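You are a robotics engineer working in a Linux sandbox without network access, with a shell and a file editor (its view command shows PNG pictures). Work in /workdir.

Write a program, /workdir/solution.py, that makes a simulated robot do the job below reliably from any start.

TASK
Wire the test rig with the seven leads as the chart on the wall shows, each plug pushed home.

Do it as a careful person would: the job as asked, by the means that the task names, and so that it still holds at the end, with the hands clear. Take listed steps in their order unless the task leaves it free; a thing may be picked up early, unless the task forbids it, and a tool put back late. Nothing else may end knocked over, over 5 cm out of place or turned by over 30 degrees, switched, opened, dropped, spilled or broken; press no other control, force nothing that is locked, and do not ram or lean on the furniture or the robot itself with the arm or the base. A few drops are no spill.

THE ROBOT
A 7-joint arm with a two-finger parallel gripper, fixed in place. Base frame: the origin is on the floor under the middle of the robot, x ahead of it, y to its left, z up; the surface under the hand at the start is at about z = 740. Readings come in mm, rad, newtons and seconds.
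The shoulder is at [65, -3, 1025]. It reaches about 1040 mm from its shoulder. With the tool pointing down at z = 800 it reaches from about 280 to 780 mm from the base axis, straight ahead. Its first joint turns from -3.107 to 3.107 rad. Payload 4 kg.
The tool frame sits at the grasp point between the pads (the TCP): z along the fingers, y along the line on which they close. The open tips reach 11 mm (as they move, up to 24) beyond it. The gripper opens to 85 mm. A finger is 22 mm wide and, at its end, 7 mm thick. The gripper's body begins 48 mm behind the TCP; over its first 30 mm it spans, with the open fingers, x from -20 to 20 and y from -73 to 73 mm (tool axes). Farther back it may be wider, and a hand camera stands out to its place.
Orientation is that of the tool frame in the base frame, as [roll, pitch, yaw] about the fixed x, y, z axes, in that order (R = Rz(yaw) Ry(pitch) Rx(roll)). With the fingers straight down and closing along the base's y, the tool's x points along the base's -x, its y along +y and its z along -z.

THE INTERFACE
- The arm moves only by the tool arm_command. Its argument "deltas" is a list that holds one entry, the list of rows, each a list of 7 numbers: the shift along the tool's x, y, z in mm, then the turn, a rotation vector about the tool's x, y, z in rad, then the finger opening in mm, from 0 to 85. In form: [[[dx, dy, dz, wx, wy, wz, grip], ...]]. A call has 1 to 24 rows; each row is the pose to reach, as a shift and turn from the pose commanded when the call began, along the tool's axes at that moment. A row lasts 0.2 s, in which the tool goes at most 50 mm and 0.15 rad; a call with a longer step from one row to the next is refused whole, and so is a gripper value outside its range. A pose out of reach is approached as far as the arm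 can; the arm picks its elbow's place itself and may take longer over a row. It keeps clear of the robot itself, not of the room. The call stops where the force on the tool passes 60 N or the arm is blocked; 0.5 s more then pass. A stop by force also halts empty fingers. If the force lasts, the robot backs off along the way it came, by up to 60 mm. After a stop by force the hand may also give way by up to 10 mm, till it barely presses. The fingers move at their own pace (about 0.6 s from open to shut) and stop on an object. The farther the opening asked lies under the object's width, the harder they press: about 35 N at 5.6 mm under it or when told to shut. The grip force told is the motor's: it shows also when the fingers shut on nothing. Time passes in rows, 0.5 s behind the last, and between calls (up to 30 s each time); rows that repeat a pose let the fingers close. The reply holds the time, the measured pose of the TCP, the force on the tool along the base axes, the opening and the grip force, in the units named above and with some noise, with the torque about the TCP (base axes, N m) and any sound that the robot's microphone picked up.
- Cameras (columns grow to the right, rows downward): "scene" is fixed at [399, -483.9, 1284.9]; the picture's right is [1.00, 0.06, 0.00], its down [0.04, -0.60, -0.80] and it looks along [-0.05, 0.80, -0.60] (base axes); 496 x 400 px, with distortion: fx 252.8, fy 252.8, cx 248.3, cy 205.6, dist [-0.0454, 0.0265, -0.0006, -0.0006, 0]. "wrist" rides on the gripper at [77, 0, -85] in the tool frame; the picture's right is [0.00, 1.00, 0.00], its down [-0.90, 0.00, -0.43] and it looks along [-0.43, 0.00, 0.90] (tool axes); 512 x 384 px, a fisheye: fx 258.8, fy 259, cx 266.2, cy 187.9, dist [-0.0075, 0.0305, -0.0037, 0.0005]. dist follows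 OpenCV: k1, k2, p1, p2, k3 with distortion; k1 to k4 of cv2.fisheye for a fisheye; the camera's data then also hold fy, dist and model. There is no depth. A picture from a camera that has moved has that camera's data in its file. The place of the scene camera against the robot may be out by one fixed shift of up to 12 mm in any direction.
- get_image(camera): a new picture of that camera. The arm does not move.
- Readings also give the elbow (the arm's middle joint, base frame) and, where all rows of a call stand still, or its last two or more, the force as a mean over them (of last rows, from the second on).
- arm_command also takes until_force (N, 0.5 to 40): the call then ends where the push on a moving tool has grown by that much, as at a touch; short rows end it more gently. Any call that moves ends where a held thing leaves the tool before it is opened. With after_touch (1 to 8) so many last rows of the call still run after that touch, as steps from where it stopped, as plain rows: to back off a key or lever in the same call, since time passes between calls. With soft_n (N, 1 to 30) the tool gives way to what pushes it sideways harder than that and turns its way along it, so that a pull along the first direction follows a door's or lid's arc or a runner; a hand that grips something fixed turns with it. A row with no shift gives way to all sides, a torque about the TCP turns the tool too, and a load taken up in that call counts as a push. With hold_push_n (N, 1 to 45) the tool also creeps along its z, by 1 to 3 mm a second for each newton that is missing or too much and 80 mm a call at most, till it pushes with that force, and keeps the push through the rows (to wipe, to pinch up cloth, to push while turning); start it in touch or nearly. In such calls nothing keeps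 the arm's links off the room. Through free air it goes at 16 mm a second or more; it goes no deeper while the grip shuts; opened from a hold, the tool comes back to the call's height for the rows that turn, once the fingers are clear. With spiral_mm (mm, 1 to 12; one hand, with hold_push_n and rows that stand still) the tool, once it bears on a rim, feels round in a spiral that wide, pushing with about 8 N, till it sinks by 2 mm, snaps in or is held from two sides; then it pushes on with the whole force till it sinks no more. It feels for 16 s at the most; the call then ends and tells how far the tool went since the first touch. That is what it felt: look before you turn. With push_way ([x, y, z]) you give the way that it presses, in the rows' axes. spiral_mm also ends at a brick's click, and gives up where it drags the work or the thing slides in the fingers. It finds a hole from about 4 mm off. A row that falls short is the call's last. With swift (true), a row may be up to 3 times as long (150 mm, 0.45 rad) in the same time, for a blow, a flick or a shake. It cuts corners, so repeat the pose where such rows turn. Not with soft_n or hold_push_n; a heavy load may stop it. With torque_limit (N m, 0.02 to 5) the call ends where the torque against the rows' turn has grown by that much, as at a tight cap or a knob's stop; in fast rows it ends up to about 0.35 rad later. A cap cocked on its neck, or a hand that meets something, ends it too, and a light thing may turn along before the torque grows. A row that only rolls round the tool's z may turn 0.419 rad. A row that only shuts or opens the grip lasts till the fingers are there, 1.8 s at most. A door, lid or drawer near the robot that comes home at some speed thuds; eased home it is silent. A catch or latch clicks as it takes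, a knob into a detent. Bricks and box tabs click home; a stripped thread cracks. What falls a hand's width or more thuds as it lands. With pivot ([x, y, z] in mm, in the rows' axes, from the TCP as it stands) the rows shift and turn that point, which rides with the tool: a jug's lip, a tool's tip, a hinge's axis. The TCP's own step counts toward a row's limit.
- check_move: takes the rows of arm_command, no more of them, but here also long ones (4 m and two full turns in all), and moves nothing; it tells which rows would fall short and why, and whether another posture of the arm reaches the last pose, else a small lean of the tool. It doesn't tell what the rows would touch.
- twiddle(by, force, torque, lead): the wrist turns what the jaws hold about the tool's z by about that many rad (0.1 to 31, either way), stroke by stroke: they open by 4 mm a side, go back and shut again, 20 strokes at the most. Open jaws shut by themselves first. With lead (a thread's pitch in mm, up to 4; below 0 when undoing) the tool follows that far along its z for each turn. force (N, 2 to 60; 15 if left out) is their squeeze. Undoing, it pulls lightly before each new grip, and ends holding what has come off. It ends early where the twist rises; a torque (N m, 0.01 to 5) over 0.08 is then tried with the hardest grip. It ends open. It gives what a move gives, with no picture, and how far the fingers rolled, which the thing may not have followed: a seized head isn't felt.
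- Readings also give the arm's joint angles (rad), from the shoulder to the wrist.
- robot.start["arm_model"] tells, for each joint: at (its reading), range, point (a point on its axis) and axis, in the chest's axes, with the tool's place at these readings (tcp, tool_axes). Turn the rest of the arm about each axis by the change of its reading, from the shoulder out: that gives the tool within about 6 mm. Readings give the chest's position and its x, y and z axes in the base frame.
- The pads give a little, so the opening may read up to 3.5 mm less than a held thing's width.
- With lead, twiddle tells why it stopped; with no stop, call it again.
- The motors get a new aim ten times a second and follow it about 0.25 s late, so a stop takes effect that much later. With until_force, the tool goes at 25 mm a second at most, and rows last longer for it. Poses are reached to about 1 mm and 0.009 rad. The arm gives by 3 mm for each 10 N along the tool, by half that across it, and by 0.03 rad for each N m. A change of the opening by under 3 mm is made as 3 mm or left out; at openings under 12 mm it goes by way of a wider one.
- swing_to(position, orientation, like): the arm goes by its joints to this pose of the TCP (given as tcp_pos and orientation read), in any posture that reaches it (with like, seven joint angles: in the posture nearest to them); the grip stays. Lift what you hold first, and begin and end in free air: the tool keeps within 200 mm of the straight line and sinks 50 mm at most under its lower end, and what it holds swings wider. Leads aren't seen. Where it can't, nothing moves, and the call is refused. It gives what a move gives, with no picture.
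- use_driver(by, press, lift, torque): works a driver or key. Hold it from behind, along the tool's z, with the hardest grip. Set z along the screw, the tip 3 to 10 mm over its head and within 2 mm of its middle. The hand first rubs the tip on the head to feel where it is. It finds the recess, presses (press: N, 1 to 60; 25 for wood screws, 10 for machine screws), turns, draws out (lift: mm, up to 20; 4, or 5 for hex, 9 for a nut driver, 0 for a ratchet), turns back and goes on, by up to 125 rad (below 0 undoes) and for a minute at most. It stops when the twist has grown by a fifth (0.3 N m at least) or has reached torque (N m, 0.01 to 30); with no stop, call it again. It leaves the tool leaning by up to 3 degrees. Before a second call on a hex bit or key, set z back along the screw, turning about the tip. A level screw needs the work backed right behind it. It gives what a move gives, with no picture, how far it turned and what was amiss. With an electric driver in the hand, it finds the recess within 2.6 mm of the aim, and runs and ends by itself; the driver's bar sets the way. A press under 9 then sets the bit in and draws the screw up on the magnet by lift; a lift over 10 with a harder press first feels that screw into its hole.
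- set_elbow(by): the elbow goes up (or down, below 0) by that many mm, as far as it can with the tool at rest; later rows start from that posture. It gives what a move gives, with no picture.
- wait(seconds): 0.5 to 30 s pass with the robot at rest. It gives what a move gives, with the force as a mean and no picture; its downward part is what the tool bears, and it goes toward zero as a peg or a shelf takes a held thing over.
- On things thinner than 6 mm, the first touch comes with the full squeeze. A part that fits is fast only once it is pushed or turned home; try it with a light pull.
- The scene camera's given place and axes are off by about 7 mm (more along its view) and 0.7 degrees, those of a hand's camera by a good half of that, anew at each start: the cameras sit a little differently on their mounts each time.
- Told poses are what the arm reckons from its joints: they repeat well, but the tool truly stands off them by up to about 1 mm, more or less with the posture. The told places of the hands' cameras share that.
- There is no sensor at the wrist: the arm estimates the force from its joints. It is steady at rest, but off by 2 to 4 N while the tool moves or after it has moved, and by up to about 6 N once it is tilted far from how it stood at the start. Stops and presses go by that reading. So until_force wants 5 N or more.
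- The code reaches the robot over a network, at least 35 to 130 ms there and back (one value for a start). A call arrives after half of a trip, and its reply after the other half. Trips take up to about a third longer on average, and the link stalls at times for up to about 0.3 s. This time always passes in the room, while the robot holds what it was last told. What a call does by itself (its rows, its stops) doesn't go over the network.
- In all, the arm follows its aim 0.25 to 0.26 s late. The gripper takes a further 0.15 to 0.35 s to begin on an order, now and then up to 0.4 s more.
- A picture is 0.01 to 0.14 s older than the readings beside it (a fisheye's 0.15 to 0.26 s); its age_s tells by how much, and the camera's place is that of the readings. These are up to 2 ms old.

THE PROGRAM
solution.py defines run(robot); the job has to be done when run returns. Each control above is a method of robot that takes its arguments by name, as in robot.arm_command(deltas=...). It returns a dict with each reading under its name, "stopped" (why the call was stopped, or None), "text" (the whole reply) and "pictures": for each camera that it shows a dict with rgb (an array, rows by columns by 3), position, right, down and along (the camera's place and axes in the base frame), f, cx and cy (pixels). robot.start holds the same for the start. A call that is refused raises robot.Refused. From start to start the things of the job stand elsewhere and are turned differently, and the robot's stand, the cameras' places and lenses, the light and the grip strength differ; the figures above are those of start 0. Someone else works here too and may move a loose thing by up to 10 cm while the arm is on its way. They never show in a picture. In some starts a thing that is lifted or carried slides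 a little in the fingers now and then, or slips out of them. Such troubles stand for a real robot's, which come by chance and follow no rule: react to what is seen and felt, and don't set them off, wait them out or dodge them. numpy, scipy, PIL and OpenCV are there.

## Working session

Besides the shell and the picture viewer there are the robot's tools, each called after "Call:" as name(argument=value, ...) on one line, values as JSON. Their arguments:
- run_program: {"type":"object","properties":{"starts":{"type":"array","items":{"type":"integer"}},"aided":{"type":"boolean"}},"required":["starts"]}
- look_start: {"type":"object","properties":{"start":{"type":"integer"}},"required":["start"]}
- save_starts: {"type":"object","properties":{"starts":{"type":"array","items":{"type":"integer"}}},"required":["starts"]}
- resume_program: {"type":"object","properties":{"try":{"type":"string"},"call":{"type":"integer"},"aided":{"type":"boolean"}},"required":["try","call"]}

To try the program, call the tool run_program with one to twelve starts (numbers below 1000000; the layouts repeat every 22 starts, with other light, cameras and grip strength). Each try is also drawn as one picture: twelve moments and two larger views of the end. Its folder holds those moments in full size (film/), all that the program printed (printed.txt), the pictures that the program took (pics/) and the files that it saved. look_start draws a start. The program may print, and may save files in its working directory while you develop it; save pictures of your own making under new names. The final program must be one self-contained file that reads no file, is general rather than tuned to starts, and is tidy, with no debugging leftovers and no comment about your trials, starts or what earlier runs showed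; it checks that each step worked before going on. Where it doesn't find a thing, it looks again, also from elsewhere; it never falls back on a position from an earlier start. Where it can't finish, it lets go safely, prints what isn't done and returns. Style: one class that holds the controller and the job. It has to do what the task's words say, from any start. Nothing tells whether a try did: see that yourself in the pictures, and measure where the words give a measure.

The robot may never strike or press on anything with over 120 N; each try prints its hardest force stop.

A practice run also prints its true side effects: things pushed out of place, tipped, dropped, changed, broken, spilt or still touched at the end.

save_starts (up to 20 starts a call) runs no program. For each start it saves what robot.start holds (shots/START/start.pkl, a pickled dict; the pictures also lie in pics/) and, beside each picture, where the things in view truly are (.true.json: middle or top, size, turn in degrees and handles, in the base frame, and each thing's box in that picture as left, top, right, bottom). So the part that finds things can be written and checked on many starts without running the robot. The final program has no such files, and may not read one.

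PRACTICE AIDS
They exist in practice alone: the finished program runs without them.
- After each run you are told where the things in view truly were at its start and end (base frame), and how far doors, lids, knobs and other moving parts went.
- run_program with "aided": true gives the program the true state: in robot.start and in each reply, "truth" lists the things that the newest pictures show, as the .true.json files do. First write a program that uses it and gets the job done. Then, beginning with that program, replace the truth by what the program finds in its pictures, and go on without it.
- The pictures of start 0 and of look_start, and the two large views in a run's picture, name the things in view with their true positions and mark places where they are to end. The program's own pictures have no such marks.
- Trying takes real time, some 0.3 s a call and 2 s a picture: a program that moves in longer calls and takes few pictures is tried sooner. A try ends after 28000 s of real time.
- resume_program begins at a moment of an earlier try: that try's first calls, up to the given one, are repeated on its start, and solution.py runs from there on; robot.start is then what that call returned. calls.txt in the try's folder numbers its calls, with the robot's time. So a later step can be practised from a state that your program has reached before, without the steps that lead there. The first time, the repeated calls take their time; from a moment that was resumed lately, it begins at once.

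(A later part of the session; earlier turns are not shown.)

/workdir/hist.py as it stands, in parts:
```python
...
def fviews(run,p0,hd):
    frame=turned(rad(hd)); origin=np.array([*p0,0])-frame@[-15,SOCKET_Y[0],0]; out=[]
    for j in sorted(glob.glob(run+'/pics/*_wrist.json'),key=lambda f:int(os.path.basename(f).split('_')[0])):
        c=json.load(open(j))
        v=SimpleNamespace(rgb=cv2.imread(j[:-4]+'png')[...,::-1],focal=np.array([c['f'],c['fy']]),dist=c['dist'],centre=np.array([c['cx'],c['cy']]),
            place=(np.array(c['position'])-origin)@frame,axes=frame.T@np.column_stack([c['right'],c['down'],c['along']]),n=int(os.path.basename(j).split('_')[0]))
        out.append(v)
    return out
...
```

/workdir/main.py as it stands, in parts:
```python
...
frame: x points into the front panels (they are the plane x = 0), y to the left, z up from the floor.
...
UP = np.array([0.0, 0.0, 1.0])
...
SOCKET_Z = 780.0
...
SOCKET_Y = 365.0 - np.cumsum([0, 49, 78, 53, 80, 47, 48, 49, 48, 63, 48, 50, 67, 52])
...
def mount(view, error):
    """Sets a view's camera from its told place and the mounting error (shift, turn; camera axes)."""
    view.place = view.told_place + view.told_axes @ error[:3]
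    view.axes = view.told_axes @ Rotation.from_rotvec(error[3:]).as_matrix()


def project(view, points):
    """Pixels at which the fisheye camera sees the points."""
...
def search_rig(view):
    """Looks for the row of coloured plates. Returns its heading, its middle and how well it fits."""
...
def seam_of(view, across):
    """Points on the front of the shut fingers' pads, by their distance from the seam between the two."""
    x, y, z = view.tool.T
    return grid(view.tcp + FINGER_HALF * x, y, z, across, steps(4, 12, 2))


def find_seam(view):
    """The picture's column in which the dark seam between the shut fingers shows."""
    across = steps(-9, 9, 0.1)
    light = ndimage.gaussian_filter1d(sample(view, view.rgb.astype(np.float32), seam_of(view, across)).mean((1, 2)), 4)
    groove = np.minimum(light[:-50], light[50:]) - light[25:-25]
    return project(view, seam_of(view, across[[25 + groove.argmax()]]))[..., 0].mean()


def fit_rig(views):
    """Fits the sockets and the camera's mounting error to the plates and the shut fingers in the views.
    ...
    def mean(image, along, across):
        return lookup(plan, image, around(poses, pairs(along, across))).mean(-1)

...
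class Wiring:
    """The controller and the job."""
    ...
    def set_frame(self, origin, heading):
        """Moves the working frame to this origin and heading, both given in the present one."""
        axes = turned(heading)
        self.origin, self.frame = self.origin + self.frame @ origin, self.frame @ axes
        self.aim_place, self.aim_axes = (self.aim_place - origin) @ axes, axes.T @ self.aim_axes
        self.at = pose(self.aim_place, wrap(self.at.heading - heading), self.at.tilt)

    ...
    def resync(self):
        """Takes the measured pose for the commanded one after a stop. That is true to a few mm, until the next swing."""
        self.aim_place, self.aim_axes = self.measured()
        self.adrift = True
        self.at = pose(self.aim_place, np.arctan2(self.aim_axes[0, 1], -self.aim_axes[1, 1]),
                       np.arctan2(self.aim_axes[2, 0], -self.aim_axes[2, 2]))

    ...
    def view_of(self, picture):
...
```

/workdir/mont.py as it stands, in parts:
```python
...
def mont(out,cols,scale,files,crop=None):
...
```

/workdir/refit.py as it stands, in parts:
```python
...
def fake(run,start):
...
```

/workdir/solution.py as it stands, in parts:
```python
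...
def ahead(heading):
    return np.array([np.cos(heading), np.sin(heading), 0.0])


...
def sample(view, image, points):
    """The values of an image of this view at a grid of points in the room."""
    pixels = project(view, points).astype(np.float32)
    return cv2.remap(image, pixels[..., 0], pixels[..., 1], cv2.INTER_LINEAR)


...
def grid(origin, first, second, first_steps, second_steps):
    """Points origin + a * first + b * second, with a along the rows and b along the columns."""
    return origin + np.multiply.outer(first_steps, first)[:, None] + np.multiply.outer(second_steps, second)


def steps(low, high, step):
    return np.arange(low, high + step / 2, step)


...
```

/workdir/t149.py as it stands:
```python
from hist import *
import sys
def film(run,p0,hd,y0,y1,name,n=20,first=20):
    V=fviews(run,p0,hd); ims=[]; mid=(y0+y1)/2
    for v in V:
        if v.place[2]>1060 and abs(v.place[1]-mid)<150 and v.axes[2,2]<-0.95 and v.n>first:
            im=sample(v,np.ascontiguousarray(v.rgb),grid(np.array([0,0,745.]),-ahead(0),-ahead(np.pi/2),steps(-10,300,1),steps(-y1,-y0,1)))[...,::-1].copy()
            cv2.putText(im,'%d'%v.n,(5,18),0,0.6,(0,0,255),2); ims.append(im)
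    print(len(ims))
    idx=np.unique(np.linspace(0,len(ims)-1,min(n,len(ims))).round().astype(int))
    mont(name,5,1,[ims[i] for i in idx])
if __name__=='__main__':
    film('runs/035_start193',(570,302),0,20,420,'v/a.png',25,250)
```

Call:
run_program(starts=[188,215,204,219,177,178,179,180,181,183,184])

```text
start 188: the program ran to its end; ended at 864 s after 443 calls; force stops 0; side effects: none; picture: runs/040_start188/film.png
truly, at the start (base frame, mm): red power lead middle [56.0, 626.0, 743.0]; red power plug middle [163.0, 669.0, 746.0], turned -80.0 degrees; red power plug middle [172.0, 622.0, 746.0], turned -80.0 degrees; yellow network lead middle [198.0, 557.0, 743.0]; yellow network plug middle [264.0, 653.0, 747.0], turned -46.0 degrees; yellow network plug middle [297.0, 619.0, 747.0], turned -46.0 degrees; red power lead middle [264.0, 410.0, 743.0]; red power plug middle [307.0, 518.0, 746.0], turned -34.0 degrees; red power plug middle [347.0, 491.0, 746.0], turned -34.0 degrees; blue usb lead middle [403.0, 318.0, 743.0]; blue usb plug middle [433.0, 429.0, 746.0], turned -27.0 degrees; blue usb plug middle [476.0, 407.0, 746.0], turned -27.0 degrees; black video lead middle [514.0, 258.0, 743.0]; black video plug middle [571.0, 358.0, 746.0], turned -42.0 degrees; black video plug middle [607.0, 326.0, 746.0], turned -42.0 degrees; green audio lead middle [583.0, 151.0, 748.0]
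truly, at the end (base frame, mm): red power lead middle [192.0, 601.0, 761.0]; red power plug middle [314.0, 633.0, 780.0], turned -45.0 degrees; yellow network lead middle [265.0, 542.0, 766.0]; yellow network plug middle [410.0, 540.0, 780.0], turned -45.0 degrees; red power lead middle [320.0, 474.0, 761.0]; red power plug middle [352.0, 595.0, 780.0], turned -45.0 degrees; red power plug middle [442.0, 505.0, 780.0], turned -45.0 degrees; blue usb lead middle [457.0, 339.0, 769.0]; blue usb plug middle [475.0, 471.0, 781.0], turned -45.0 degrees; blue usb plug middle [589.0, 358.0, 780.0], turned -45.0 degrees; black video lead middle [499.0, 301.0, 762.0]; black video plug middle [510.0, 436.0, 780.0], turned -44.0 degrees; black video plug middle [623.0, 324.0, 780.0], turned -45.0 degrees; green audio lead middle [553.0, 281.0, 781.0]; green audio plug middle [546.0, 404.0, 780.0], turned -45.0 degrees; green audio plug middle [707.0, 243.0, 780.0], turned -46.0 degrees
All seven leads are plugged in.

start 215: the program ran to its end; ended at 1395 s after 659 calls; force stops 0; side effects: none; picture: runs/040_start215/film.png
truly, at the start (base frame, mm): red power lead middle [349.0, 224.0, 743.0]; red power plug middle [439.0, 297.0, 747.0], turned -63.0 degrees; red power plug middle [464.0, 250.0, 747.0], turned -67.0 degrees; yellow network lead middle [399.0, 241.0, 745.0]; yellow network plug middle [506.0, 195.0, 747.0], turned -126.0 degrees; yellow network plug middle [479.0, 155.0, 747.0], turned -125.0 degrees; red power lead middle [305.0, -35.0, 743.0]; red power plug middle [419.0, -12.0, 746.0], turned -90.0 degrees; red power plug middle [418.0, -60.0, 746.0], turned -90.0 degrees; blue usb lead middle [395.0, 28.0, 743.0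]; blue usb plug middle [510.0, 35.0, 746.0], turned -99.0 degrees; blue usb plug middle [503.0, -12.0, 746.0], turned -99.0 degrees; black video lead middle [353.0, -153.0, 743.0]; black video plug middle [466.0, -133.0, 746.0], turned -92.0 degrees; black video plug middle [465.0, -181.0, 746.0], turned -92.0 degrees; green audio lead middle [428.0, -296.0, 742.0]
truly, at the end (base frame, mm): red power lead middle [475.0, 213.0, 769.0]; red power plug middle [569.0, 175.0, 781.0], turned -90.0 degrees; yellow network lead middle [482.0, 160.0, 789.0]; yellow network plug middle [571.0, 253.0, 780.0], turned -90.0 degrees; yellow network plug middle [571.0, 42.0, 780.0], turned -90.0 degrees; red power lead middle [462.0, 57.0, 759.0]; red power plug middle [570.0, 122.0, 780.0], turned -90.0 degrees; red power plug middle [570.0, -5.0, 780.0], turned -90.0 degrees; blue usb lead middle [464.0, -133.0, 763.0]; blue usb plug middle [569.0, -53.0, 780.0], turned -90.0 degrees; blue usb plug middle [570.0, -213.0, 780.0], turned -90.0 degrees; black video lead middle [464.0, -181.0, 762.0]; black video plug middle [569.0, -102.0, 780.0], turned -89.0 degrees; black video plug middle [569.0, -260.0, 780.0], turned -91.0 degrees; green audio lead middle [475.0, -264.0, 760.0]; green audio plug middle [572.0, -150.0, 780.0], turned -90.0 degrees
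All seven leads are plugged in.

start 204: the program ran to its end; ended at 768 s after 378 calls; force stops 0; side effects: none; picture: runs/040_start204/film.png
truly, at the start (base frame, mm): red power lead middle [184.0, 428.0, 743.0]; red power plug middle [230.0, 534.0, 746.0], turned -36.0 degrees; red power plug middle [269.0, 506.0, 746.0], turned -36.0 degrees; yellow network lead middle [285.0, 328.0, 744.0]; yellow network plug middle [296.0, 445.0, 747.0], turned -15.0 degrees; yellow network plug middle [341.0, 431.0, 747.0], turned -17.0 degrees; red power lead middle [331.0, 279.0, 743.0]; red power plug middle [399.0, 373.0, 746.0], turned -41.0 degrees; red power plug middle [428.0, 339.0, 746.0], turned -48.0 degrees; blue usb lead middle [398.0, 222.0, 743.0]; blue usb plug middle [491.0, 289.0, 746.0], turned -67.0 degrees; blue usb plug middle [511.0, 245.0, 746.0], turned -67.0 degrees; black video lead middle [498.0, 128.0, 743.0]; black video plug middle [572.0, 217.0, 746.0], turned -52.0 degrees; black video plug middle [602.0, 179.0, 746.0], turned -52.0 degrees; green audio lead middle [547.0, -41.0, 742.0]
truly, at the end (base frame, mm): red power lead middle [263.0, 460.0, 760.0]; red power plug middle [295.0, 581.0, 780.0], turned -45.0 degrees; red power plug middle [385.0, 491.0, 779.0], turned -45.0 degrees; yellow network lead middle [335.0, 401.0, 765.0]; yellow network plug middle [331.0, 548.0, 780.0], turned -44.0 degrees; yellow network plug middle [480.0, 399.0, 780.0], turned -46.0 degrees; red power lead middle [390.0, 332.0, 760.0]; red power plug middle [423.0, 454.0, 780.0], turned -45.0 degrees; red power plug middle [512.0, 364.0, 779.0], turned -45.0 degrees; blue usb lead middle [528.0, 198.0, 762.0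]; blue usb plug middle [546.0, 330.0, 780.0], turned -45.0 degrees; blue usb plug middle [659.0, 217.0, 780.0], turned -45.0 degrees; black video lead middle [563.0, 164.0, 761.0]; black video plug middle [581.0, 295.0, 780.0], turned -45.0 degrees; black video plug middle [693.0, 183.0, 780.0], turned -45.0 degrees; green audio lead middle [627.0, 112.0, 767.0]
All seven leads are plugged in.

start 219: the program ran to its end; ended at 870 s after 427 calls; force stops 0; side effects: none; picture: runs/040_start219/film.png
truly, at the start (base frame, mm): red power lead middle [-37.0, 569.0, 743.0]; red power plug middle [58.0, 636.0, 746.0], turned -67.0 degrees; red power plug middle [77.0, 592.0, 746.0], turned -67.0 degrees; yellow network lead middle [81.0, 511.0, 743.0]; yellow network plug middle [186.0, 563.0, 747.0], turned -75.0 degrees; yellow network plug middle [198.0, 517.0, 747.0], turned -75.0 degrees; red power lead middle [202.0, 415.0, 743.0]; red power plug middle [281.0, 499.0, 746.0], turned -55.0 degrees; red power plug middle [309.0, 460.0, 746.0], turned -55.0 degrees; blue usb lead middle [313.0, 343.0, 743.0]; blue usb plug middle [360.0, 448.0, 746.0], turned -36.0 degrees; blue usb plug middle [399.0, 420.0, 746.0], turned -36.0 degrees; black video lead middle [423.0, 253.0, 744.0]; black video plug middle [432.0, 368.0, 746.0], turned -16.0 degrees; black video plug middle [478.0, 354.0, 746.0], turned -16.0 degrees; green audio lead middle [402.0, 136.0, 742.0]
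truly, at the end (base frame, mm): red power lead middle [121.0, 601.0, 761.0]; red power plug middle [154.0, 722.0, 780.0], turned -45.0 degrees; red power plug middle [244.0, 633.0, 780.0], turned -45.0 degrees; yellow network lead middle [193.0, 543.0, 763.0]; yellow network plug middle [190.0, 689.0, 780.0], turned -45.0 degrees; yellow network plug middle [339.0, 540.0, 780.0], turned -46.0 degrees; red power lead middle [249.0, 474.0, 760.0]; red power plug middle [281.0, 595.0, 780.0], turned -45.0 degrees; red power plug middle [371.0, 505.0, 780.0], turned -45.0 degrees; blue usb lead middle [406.0, 329.0, 765.0]; blue usb plug middle [405.0, 471.0, 780.0], turned -45.0 degrees; blue usb plug middle [518.0, 358.0, 780.0], turned -45.0 degrees; black video lead middle [419.0, 308.0, 762.0]; black video plug middle [439.0, 436.0, 780.0], turned -44.0 degrees; black video plug middle [551.0, 324.0, 780.0], turned -46.0 degrees; green audio lead middle [486.0, 253.0, 768.0]
All seven leads are plugged in.

start 177: the program ran to its end; ended at 771 s after 391 calls; force stops 0; side effects: none; picture: runs/040_start177/film.png
truly, at the start (base frame, mm): red power lead middle [112.0, 494.0, 743.0]; red power plug middle [206.0, 561.0, 746.0], turned -66.0 degrees; red power plug middle [225.0, 517.0, 746.0], turned -66.0 degrees; yellow network lead middle [213.0, 465.0, 743.0]; yellow network plug middle [311.0, 528.0, 747.0], turned -69.0 degrees; yellow network plug middle [328.0, 483.0, 747.0], turned -69.0 degrees; red power lead middle [394.0, 343.0, 743.0]; red power plug middle [421.0, 455.0, 746.0], turned -26.0 degrees; red power plug middle [465.0, 434.0, 746.0], turned -26.0 degrees; blue usb lead middle [392.0, 221.0, 743.0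]; blue usb plug middle [444.0, 324.0, 746.0], turned -39.0 degrees; blue usb plug middle [481.0, 294.0, 746.0], turned -39.0 degrees; black video lead middle [508.0, 195.0, 743.0]; black video plug middle [552.0, 301.0, 746.0], turned -34.0 degrees; black video plug middle [592.0, 274.0, 746.0], turned -34.0 degrees; green audio lead middle [615.0, 132.0, 742.0]
truly, at the end (base frame, mm): red power lead middle [263.0, 531.0, 761.0]; red power plug middle [295.0, 652.0, 780.0], turned -45.0 degrees; red power plug middle [385.0, 562.0, 780.0], turned -45.0 degrees; yellow network lead middle [335.0, 472.0, 763.0]; yellow network plug middle [331.0, 618.0, 780.0], turned -45.0 degrees; yellow network plug middle [480.0, 469.0, 780.0], turned -45.0 degrees; red power lead middle [391.0, 402.0, 760.0]; red power plug middle [423.0, 524.0, 780.0], turned -45.0 degrees; red power plug middle [512.0, 435.0, 780.0], turned -45.0 degrees; blue usb lead middle [529.0, 268.0, 764.0]; blue usb plug middle [546.0, 400.0, 780.0], turned -45.0 degrees; blue usb plug middle [659.0, 287.0, 780.0], turned -45.0 degrees; black video lead middle [563.0, 235.0, 761.0]; black video plug middle [581.0, 366.0, 780.0], turned -44.0 degrees; black video plug middle [693.0, 253.0, 780.0], turned -45.0 degrees; green audio lead middle [628.0, 183.0, 766.0]
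All seven leads are plugged in.

start 178: the program ran to its end; ended at 795 s after 368 calls; force stops 0; side effects: none; picture: runs/040_start178/film.png
truly, at the start (base frame, mm): red power lead middle [366.0, 278.0, 743.0]; red power plug middle [478.0, 308.0, 746.0], turned -87.0 degrees; red power plug middle [480.0, 260.0, 746.0], turned -87.0 degrees; yellow network lead middle [307.0, 181.0, 743.0]; yellow network plug middle [423.0, 164.0, 747.0], turned -110.0 degrees; yellow network plug middle [406.0, 119.0, 747.0], turned -110.0 degrees; red power lead middle [424.0, -2.0, 743.0]; red power plug middle [513.0, 74.0, 746.0], turned -61.0 degrees; red power plug middle [534.0, 30.0, 746.0], turned -62.0 degrees; blue usb lead middle [359.0, -50.0, 744.0]; blue usb plug middle [474.0, -53.0, 746.0], turned -106.0 degrees; blue usb plug middle [463.0, -99.0, 746.0], turned -99.0 degrees; black video lead middle [390.0, -131.0, 743.0]; black video plug middle [502.0, -156.0, 746.0], turned -115.0 degrees; black video plug middle [483.0, -200.0, 746.0], turned -115.0 degrees; green audio lead middle [310.0, -261.0, 742.0]
truly, at the end (base frame, mm): red power lead middle [461.0, 239.0, 760.0]; red power plug middle [570.0, 302.0, 780.0], turned -90.0 degrees; red power plug middle [570.0, 175.0, 780.0], turned -90.0 degrees; yellow network lead middle [471.0, 147.0, 765.0]; yellow network plug middle [571.0, 253.0, 780.0], turned -89.0 degrees; yellow network plug middle [571.0, 42.0, 780.0], turned -90.0 degrees; red power lead middle [461.0, 58.0, 761.0]; red power plug middle [570.0, 122.0, 780.0], turned -90.0 degrees; red power plug middle [570.0, -5.0, 780.0], turned -90.0 degrees; blue usb lead middle [464.0, -133.0, 762.0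]; blue usb plug middle [569.0, -53.0, 780.0], turned -90.0 degrees; blue usb plug middle [569.0, -213.0, 780.0], turned -91.0 degrees; black video lead middle [464.0, -182.0, 762.0]; black video plug middle [569.0, -102.0, 780.0], turned -90.0 degrees; black video plug middle [570.0, -261.0, 780.0], turned -90.0 degrees; green audio lead middle [473.0, -264.0, 768.0]
All seven leads are plugged in.

start 179: the program ran to its end; ended at 822 s after 397 calls; force stops 0; side effects: none; picture: runs/040_start179/film.png
truly, at the start (base frame, mm): red power lead middle [143.0, 554.0, 743.0]; red power plug middle [246.0, 608.0, 746.0], turned -74.0 degrees; red power plug middle [259.0, 562.0, 746.0], turned -74.0 degrees; yellow network lead middle [218.0, 350.0, 743.0]; yellow network plug middle [296.0, 437.0, 747.0], turned -54.0 degrees; yellow network plug middle [324.0, 399.0, 747.0], turned -54.0 degrees; red power lead middle [317.0, 347.0, 743.0]; red power plug middle [415.0, 414.0, 746.0], turned -77.0 degrees; red power plug middle [426.0, 367.0, 746.0], turned -77.0 degrees; blue usb lead middle [376.0, 250.0, 743.0]; blue usb plug middle [477.0, 307.0, 746.0], turned -73.0 degrees; blue usb plug middle [491.0, 261.0, 746.0], turned -73.0 degrees; black video lead middle [511.0, 224.0, 744.0]; black video plug middle [597.0, 305.0, 746.0], turned -67.0 degrees; black video plug middle [615.0, 261.0, 746.0], turned -67.0 degrees; green audio lead middle [463.0, 117.0, 742.0]
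truly, at the end (base frame, mm): red power lead middle [263.0, 531.0, 760.0]; red power plug middle [295.0, 652.0, 780.0], turned -45.0 degrees; red power plug middle [385.0, 562.0, 780.0], turned -45.0 degrees; yellow network lead middle [335.0, 472.0, 765.0]; yellow network plug middle [331.0, 618.0, 780.0], turned -45.0 degrees; yellow network plug middle [480.0, 469.0, 780.0], turned -46.0 degrees; red power lead middle [398.0, 397.0, 760.0]; red power plug middle [423.0, 524.0, 780.0], turned -45.0 degrees; red power plug middle [512.0, 435.0, 780.0], turned -45.0 degrees; blue usb lead middle [529.0, 269.0, 762.0]; blue usb plug middle [546.0, 401.0, 780.0], turned -45.0 degrees; blue usb plug middle [659.0, 287.0, 780.0], turned -45.0 degrees; black video lead middle [570.0, 229.0, 761.0]; black video plug middle [581.0, 366.0, 780.0], turned -45.0 degrees; black video plug middle [693.0, 253.0, 780.0], turned -45.0 degrees; green audio lead middle [630.0, 183.0, 762.0]
All seven leads are plugged in.

start 180: the program ran to its end; ended at 912 s after 449 calls; force stops 0; side effects: none; picture: runs/040_start180/film.png
truly, at the start (base frame, mm): red power lead middle [395.0, 413.0, 743.0]; red power plug middle [510.0, 429.0, 746.0], turned -93.0 degrees; red power plug middle [507.0, 381.0, 746.0], turned -93.0 degrees; yellow network lead middle [407.0, 329.0, 744.0]; yellow network plug middle [516.0, 285.0, 747.0], turned -125.0 degrees; yellow network plug middle [488.0, 245.0, 747.0], turned -124.0 degrees; red power lead middle [374.0, 123.0, 744.0]; red power plug middle [477.0, 192.0, 746.0], turned -69.0 degrees; red power plug middle [481.0, 137.0, 746.0], turned -62.0 degrees; blue usb lead middle [342.0, 94.0, 744.0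]; blue usb plug middle [454.0, 63.0, 746.0], turned -118.0 degrees; blue usb plug middle [431.0, 20.0, 746.0], turned -118.0 degrees; black video lead middle [403.0, -70.0, 743.0]; black video plug middle [510.0, -27.0, 746.0], turned -80.0 degrees; black video plug middle [519.0, -74.0, 746.0], turned -80.0 degrees; green audio lead middle [410.0, -154.0, 742.0]
truly, at the end (base frame, mm): red power lead middle [461.0, 340.0, 761.0]; red power plug middle [570.0, 275.0, 780.0], turned -90.0 degrees; yellow network lead middle [470.0, 247.0, 765.0]; yellow network plug middle [571.0, 353.0, 780.0], turned -90.0 degrees; yellow network plug middle [571.0, 143.0, 780.0], turned -91.0 degrees; red power lead middle [466.0, 137.0, 761.0]; red power plug middle [570.0, 222.0, 780.0], turned -90.0 degrees; red power plug middle [570.0, 95.0, 780.0], turned -90.0 degrees; blue usb lead middle [472.0, -4.0, 768.0]; blue usb plug middle [569.0, 48.0, 780.0], turned -91.0 degrees; blue usb plug middle [570.0, -113.0, 780.0], turned -90.0 degrees; black video lead middle [464.0, -81.0, 762.0]; black video plug middle [569.0, -2.0, 780.0], turned -90.0 degrees; black video plug middle [569.0, -161.0, 780.0], turned -90.0 degrees; green audio lead middle [473.0, -164.0, 767.0]; green audio plug middle [572.0, -50.0, 780.0], turned -90.0 degrees
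All seven leads are plugged in.

start 181: the program ran to its end; ended at 749 s after 384 calls; force stops 0; side effects: none; picture: runs/040_start181/film.png
truly, at the start (base frame, mm): red power lead middle [74.0, 536.0, 743.0]; red power plug middle [158.0, 615.0, 746.0], turned -59.0 degrees; red power plug middle [183.0, 573.0, 746.0], turned -59.0 degrees; yellow network lead middle [209.0, 479.0, 743.0]; yellow network plug middle [281.0, 577.0, 747.0], turned -45.0 degrees; yellow network plug middle [307.0, 533.0, 747.0], turned -45.0 degrees; red power lead middle [236.0, 394.0, 743.0]; red power plug middle [316.0, 473.0, 746.0], turned -57.0 degrees; red power plug middle [341.0, 445.0, 746.0], turned -56.0 degrees; blue usb lead middle [362.0, 276.0, 743.0]; blue usb plug middle [408.0, 381.0, 746.0], turned -35.0 degrees; blue usb plug middle [437.0, 360.0, 746.0], turned -29.0 degrees; black video lead middle [422.0, 268.0, 745.0]; black video plug middle [517.0, 339.0, 746.0], turned -62.0 degrees; black video plug middle [531.0, 292.0, 746.0], turned -63.0 degrees; green audio lead middle [564.0, 183.0, 742.0]
truly, at the end (base frame, mm): red power lead middle [192.0, 601.0, 761.0]; red power plug middle [225.0, 722.0, 780.0], turned -45.0 degrees; red power plug middle [314.0, 633.0, 780.0], turned -45.0 degrees; yellow network lead middle [265.0, 544.0, 761.0]; yellow network plug middle [261.0, 689.0, 780.0], turned -45.0 degrees; yellow network plug middle [410.0, 540.0, 780.0], turned -45.0 degrees; red power lead middle [319.0, 474.0, 761.0]; red power plug middle [352.0, 595.0, 780.0], turned -45.0 degrees; red power plug middle [442.0, 505.0, 780.0], turned -45.0 degrees; blue usb lead middle [458.0, 339.0, 762.0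]; blue usb plug middle [476.0, 471.0, 780.0], turned -45.0 degrees; blue usb plug middle [589.0, 358.0, 780.0], turned -45.0 degrees; black video lead middle [492.0, 306.0, 762.0]; black video plug middle [510.0, 436.0, 780.0], turned -45.0 degrees; black video plug middle [623.0, 324.0, 780.0], turned -45.0 degrees; green audio lead middle [556.0, 254.0, 768.0]
All seven leads are plugged in.

start 183: the program ran to its end; ended at 6736 s after 3257 calls; force stops 1, the hardest at 60 N; side effects: none; picture: runs/040_start183/film.png
truly, at the start (base frame, mm): red power lead middle [453.0, 166.0, 745.0]; red power plug middle [541.0, 239.0, 746.0], turned -64.0 degrees; red power plug middle [562.0, 196.0, 746.0], turned -64.0 degrees; yellow network lead middle [359.0, 223.0, 743.0]; yellow network plug middle [471.0, 190.0, 747.0], turned -118.0 degrees; yellow network plug middle [449.0, 148.0, 747.0], turned -118.0 degrees; red power lead middle [426.0, -11.0, 748.0]; red power plug middle [528.0, 45.0, 746.0], turned -82.0 degrees; red power plug middle [534.0, -2.0, 746.0], turned -82.0 degrees; blue usb lead middle [360.0, 36.0, 743.0]; blue usb plug middle [465.0, -11.0, 746.0], turned -126.0 degrees; blue usb plug middle [437.0, -50.0, 746.0], turned -126.0 degrees; black video lead middle [393.0, -211.0, 743.0]; black video plug middle [496.0, -162.0, 746.0], turned -76.0 degrees; black video plug middle [510.0, -208.0, 746.0], turned -76.0 degrees; green audio lead middle [367.0, -282.0, 742.0]
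truly, at the end (base frame, mm): red power lead middle [461.0, 241.0, 760.0]; red power plug middle [570.0, 302.0, 780.0], turned -89.0 degrees; red power plug middle [569.0, 175.0, 779.0], turned -91.0 degrees; yellow network lead middle [435.0, 272.0, 754.0]; yellow network plug middle [571.0, 253.0, 780.0], turned -89.0 degrees; yellow network plug middle [433.0, 145.0, 748.0], turned -162.0 degrees; red power lead middle [462.0, 46.0, 762.0]; red power plug middle [570.0, 121.0, 780.0], turned -88.0 degrees; red power plug middle [569.0, -5.0, 779.0], turned -90.0 degrees; blue usb lead middle [399.0, -153.0, 743.0]; blue usb plug middle [324.0, -74.0, 746.0], turned 26.0 degrees; blue usb plug middle [419.0, -30.0, 746.0], turned -27.0 degrees; black video lead middle [249.0, -237.0, 741.0]; black video plug middle [344.0, -175.0, 746.0], turned -68.0 degrees; black video plug middle [361.0, -210.0, 746.0], turned -66.0 degrees; green audio lead middle [475.0, -256.0, 761.0]
Not plugged in: console NET, console USB, console VIDEO, analyser USB, analyser IN, analyser OUT, monitor VIDEO

start 184: the program ran to its end; ended at 808 s after 383 calls; force stops 0; side effects: none; picture: runs/040_start184/film.png
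truly, at the start (base frame, mm): red power lead middle [415.0, 292.0, 743.0]; red power plug middle [527.0, 322.0, 746.0], turned -87.0 degrees; red power plug middle [529.0, 274.0, 746.0], turned -87.0 degrees; yellow network lead middle [366.0, 169.0, 745.0]; yellow network plug middle [462.0, 233.0, 747.0], turned -69.0 degrees; yellow network plug middle [477.0, 203.0, 747.0], turned -62.0 degrees; red power lead middle [356.0, 125.0, 743.0]; red power plug middle [467.0, 121.0, 746.0], turned -103.0 degrees; red power plug middle [469.0, 90.0, 746.0], turned -100.0 degrees; blue usb lead middle [371.0, -60.0, 743.0]; blue usb plug middle [475.0, -9.0, 746.0], turned -76.0 degrees; blue usb plug middle [487.0, -55.0, 746.0], turned -76.0 degrees; black video lead middle [427.0, -144.0, 743.0]; black video plug middle [540.0, -121.0, 746.0], turned -90.0 degrees; black video plug middle [539.0, -169.0, 746.0], turned -90.0 degrees; green audio lead middle [439.0, -276.0, 742.0]
truly, at the end (base frame, mm): red power lead middle [461.0, 289.0, 760.0]; red power plug middle [570.0, 352.0, 780.0], turned -90.0 degrees; red power plug middle [570.0, 225.0, 780.0], turned -90.0 degrees; yellow network lead middle [471.0, 197.0, 765.0]; yellow network plug middle [571.0, 303.0, 780.0], turned -90.0 degrees; yellow network plug middle [571.0, 92.0, 780.0], turned -90.0 degrees; red power lead middle [461.0, 109.0, 760.0]; red power plug middle [570.0, 172.0, 780.0], turned -90.0 degrees; red power plug middle [570.0, 45.0, 780.0], turned -90.0 degrees; blue usb lead middle [464.0, -83.0, 762.0]; blue usb plug middle [569.0, -3.0, 780.0], turned -90.0 degrees; blue usb plug middle [570.0, -163.0, 780.0], turned -90.0 degrees; black video lead middle [464.0, -133.0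, 761.0]; black video plug middle [569.0, -52.0, 780.0], turned -90.0 degrees; black video plug middle [570.0, -211.0, 780.0], turned -90.0 degrees; green audio lead middle [475.0, -207.0, 768.0]
All seven leads are plugged in.
```

```bash
cd /workdir && cmp solution.py final_v11.py; cat > t5.py <<'E'
from t149 import *
V=fviews('runs/040_start183',(570,302),0)
ims=[]
O=[v for v in V if v.place[2]>1060 and abs(v.place[1])<150 and v.axes[2,2]<-0.95 and v.n>30]
print(len(V),len(O),[v.n for v in O])
idx=np.unique(np.r_[np.arange(min(12,len(O))),np.linspace(12,len(O)-1,8).round()].astype(int))
for i in idx:
    v=O[i]
    im=sample(v,np.ascontiguousarray(v.rgb),grid(np.array([0,0,745.]),-ahead(0),-ahead(np.pi/2),steps(-10,300,1.25),steps(-400,200,1.25)))[...,::-1].copy()
    cv2.putText(im,'%d'%v.n,(5,18),0,0.6,(0,0,255),2); ims.append(im)
mont('v/a.png',4,1,ims)
E
python3 t5.py
```

```text
600 135 [40, 55, 65, 82, 93, 104, 120, 130, 168, 206, 238, 279, 326, 353, 391, 427, 476, 526, 578, 614, 659, 700, 758, 793, 834, 922, 958, 1013, 1066, 1071, 1085, 1146, 1189, 1232, 1249, 1262, 1278, 1294, 1317, 1331, 1357, 1384, 1422, 1457, 1493, 1528, 1568, 1591, 1634, 1666, 1714, 1720, 1735, 1765, 1769, 1786, 1790, 1806, 1821, 1833, 1873, 1902, 1942, 1988, 2040, 2092, 2121, 2167, 2214, 2260, 2306, 2353, 2399, 2403, 2420, 2424, 2442, 2448, 2452, 2458, 2462, 2468, 2470, 2474, 2478, 2484, 2486, 2496, 2502, 2504, 2514, 2520, 2522, 2530, 2536, 2538, 2542, 2559, 2563, 2580, 2584, 2597, 2601, 2618, 2622, 2636, 2679, 2693, 2710, 2714, 2732, 2736, 2752, 2766, 2782, 2822, 2836, 2854, 2858, 2863, 2877, 2891, 2905, 2957, 2971, 2986, 3030, 3082, 3141, 3193, 3245, 3259, 3275, 3319, 3333]
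```

View /workdir/v/a.png

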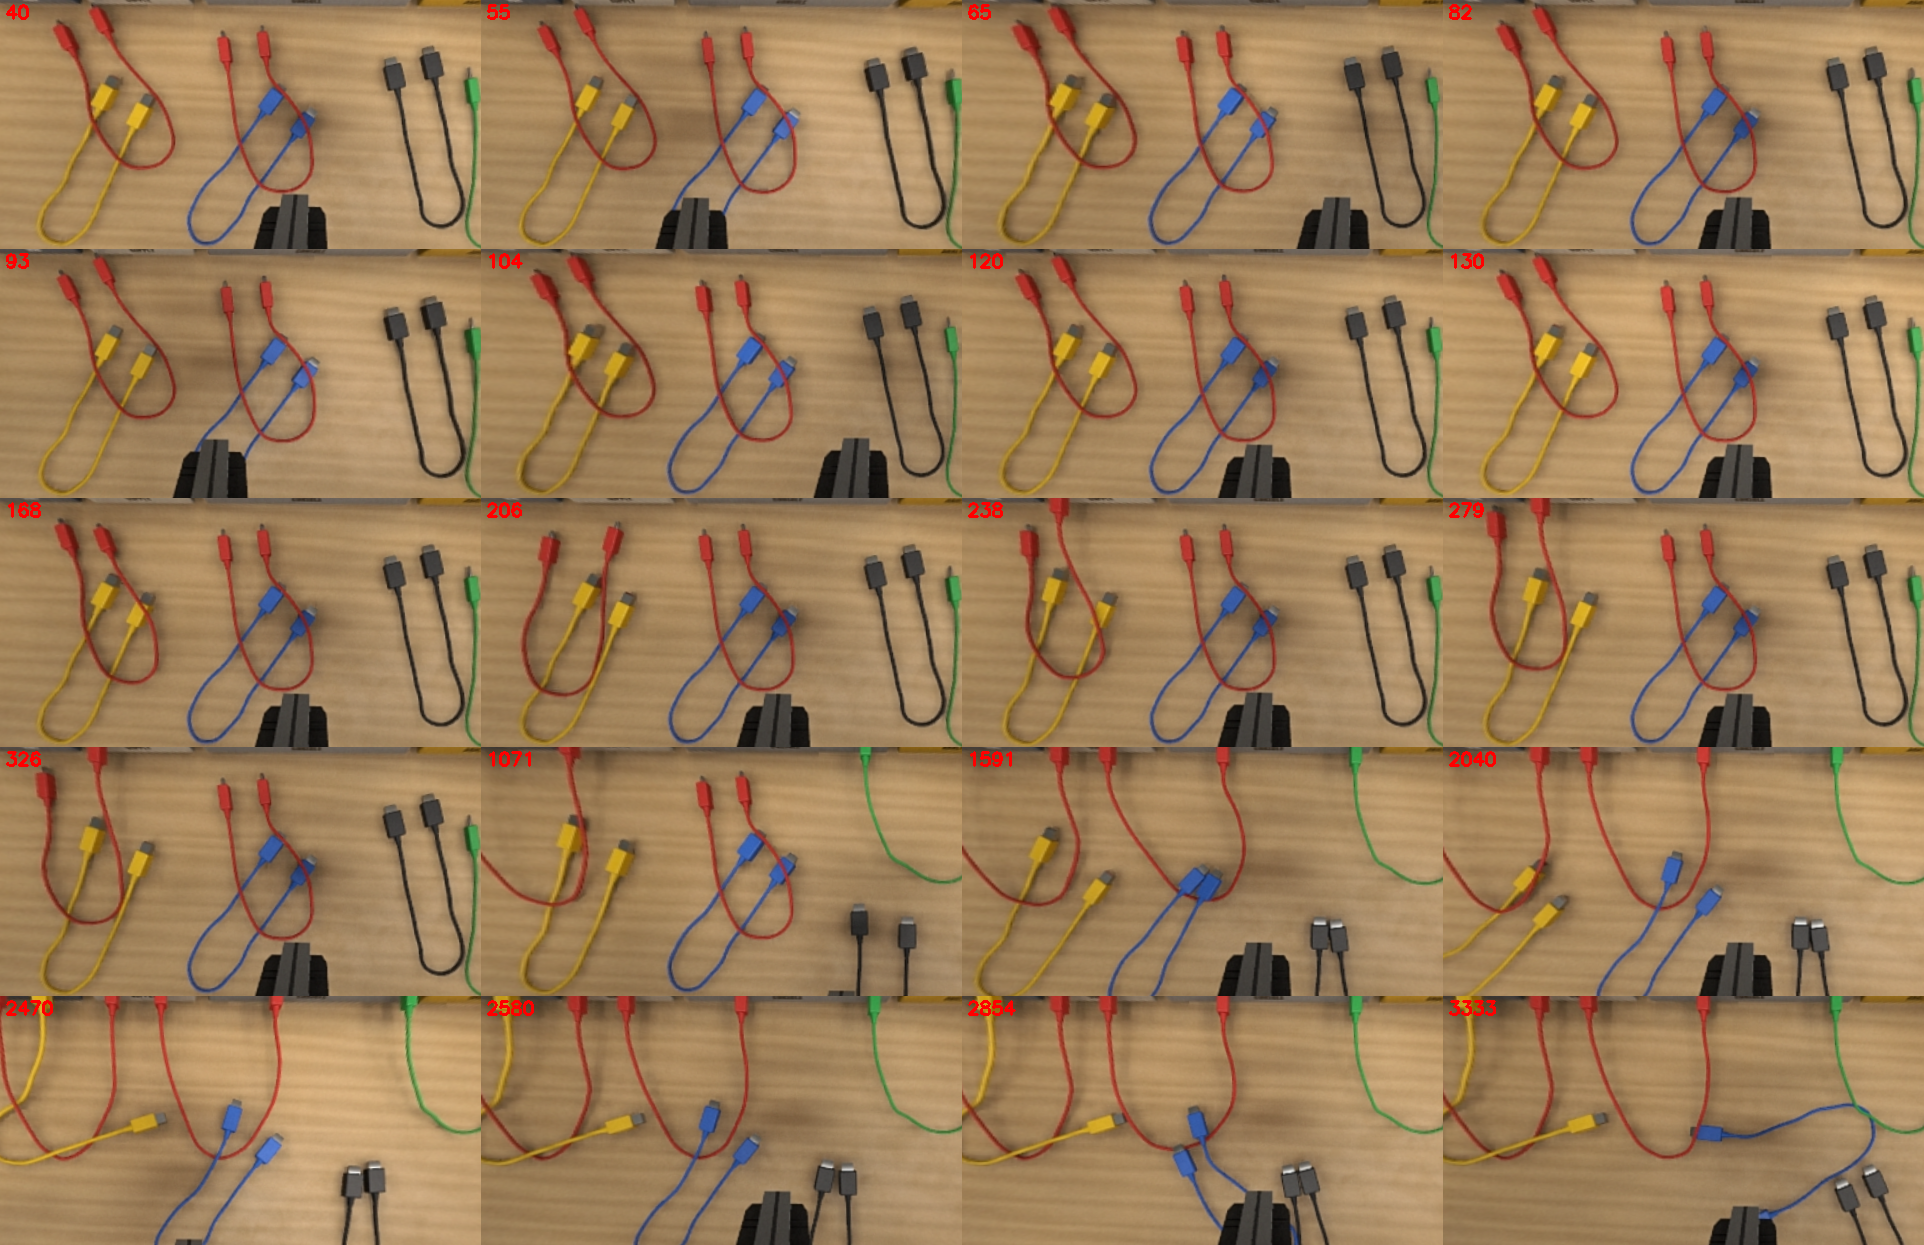

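Call:
save_starts(starts=[183])

```text
shots/183: start.pkl, pics/000_scene.true.json, pics/000_wrist.true.json
```

```bash
cd /workdir && python3 build.py final && cat > t6.py <<'E'
from refit import *
np.set_printoptions(precision=3,suppress=True,linewidth=170)
for run,start in (('runs/040_start183',183),('runs/032_start161',0),('runs/040_start178',0)):
    s,P=fake(run,start); w=Wiring(SimpleNamespace(start=s)); w.resync()
    def view(k): w.reading=P[k][0]; return w.view_of(P[k][1])
    heading,middle,score=search_rig(view(1)); w.set_frame(middle-SOCKET_Z*UP,heading)
    V=[view(k) for k in range(2,14)]; rig=fit_rig(V); w.set_frame(rig.origin,rig.heading)
    print(run,'score',round(score,2),'seen',rig.seen,'misfit',round(rig.misfit,2),'origin',w.origin,'heading',np.degrees(np.arctan2(w.frame[1,0],w.frame[0,0])).round(2))
    print(' mount',rig.mount_error,'z',rig.sockets[0,2].round(2)); print(' x',rig.sockets[:,0].round(1)); print(' dy',(rig.sockets[:,1]-SOCKET_Y).round(1))
    for v in V: mount(v,np.zeros(6))
    print(' seam',np.round([find_seam(v) for v in V],1),'told',project(V[0],seam_of(V[0],[0.0]))[...,0].mean().round(1))
    if start:
        from mont import mont
        mont('v/a.png',4,1.5,[np.ascontiguousarray(v.rgb[215:384,160:370,::-1]) for v in V[:4]])
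E
python3 t6.py; sed -n 28,75p runs/040_start183/calls.txt | awk '{printf "%s %s %s;", $1,$2,substr($4,1,3)}'
```

```text
runs/040_start183 score 4.85 seen [3 4 4 5 4 4 3 5 6 4 6 5 2 1] misfit 0.64 origin [587.797 -58.499   0.   ] heading -0.12
 mount [-1.642  0.459  6.485  0.008  0.016  0.003] z 780.02
 x [-0.2 -0.3  0.2 -2.   0.4  0.7  0.8 -2.   0.2  1.  -0.1 -0.7  1.3 -5. ]
 dy [ 0.5  0.1 -0.5  0.  -0.9 -0.4 -0.2  0.4 -0.3 -0.1  0.1  0.2  0.2  1.6]
 seam [266.3 266.8 266.6 266.6 267.  267.  266.8 266.8 266.8 266.6 266.1 266.8] told 266.6
runs/032_start161 score 4.94 seen [2 4 5 5 6 5 2 5 3 5 4 5 3 2] misfit 0.19 origin [585.55  -63.652   0.   ] heading 0.01
 mount [ 4.791 -0.663  3.537 -0.005  0.003  0.014] z 779.99
 x [ 1.   0.1  0.   0.1  0.1  0.1  0.2  0.   0.  -0.1 -0.1 -0.2 -0.3 -0.3]
 dy [ 0.7  0.5  0.5  0.3  0.2  0.1  0.3 -0.2 -0.2 -0.3 -0.3 -0.4 -0.2 -0.4]
 seam [253.7 254.4 254.4 253.7 253.7 253.7 253.7 253.7 253.7 254.4 254.6 254.6] told 265.2
runs/040_start178 score 5.21 seen [1 4 5 6 7 6 3 5 4 5 6 5 4 3] misfit 0.11 origin [585.206 -62.453   0.   ] heading 0.02
 mount [ 0.959  6.785  0.451  0.004  0.011 -0.004] z 780.07
 x [ 0.4 -0.1 -0.2 -0.1 -0.  -0.1  0.3 -0.  -0.2  0.1  0.  -0.   0.   0.1]
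 dy [ 0.1  0.1  0.1 -0.  -0.  -0.1  0.1 -0.1 -0.1  0.  -0.  -0.  -0.   0. ]
 seam [261.1 260.1 261.1 260.1 260.1 260.1 260.1 260.1 260.1 261.1 260.1 261.1] told 265.2
28 61.5 get;29 64.3 arm;30 64.4 get;31 68.8 arm;32 68.9 get;33 70.8 swi;34 70.9 get;35 73.5 arm;36 73.5 get;37 75.7 arm;38 75.7 get;39 78.5 arm;40 78.6 get;41 81.0 arm;42 84.8 swi;43 85.8 arm;44 85.9 get;45 89.6 arm;46 89.7 get;47 92.6 arm;48 92.7 get;49 95.5 arm;50 106.4 swi;51 107.4 arm;52 107.5 get;53 109.5 arm;54 109.6 get;55 112.4 arm;56 112.4 get;57 116.7 arm;58 125.8 swi;59 126.8 arm;60 126.9 get;61 128.9 arm;62 128.9 get;63 131.7 arm;64 131.8 get;65 137.0 arm;66 137.1 get;67 139.7 swi;68 139.8 get;69 143.7 arm;70 143.8 get;71 147.2 arm;72 147.2 get;73 150.0 arm;74 150.1 get;75 152.7 arm;
```

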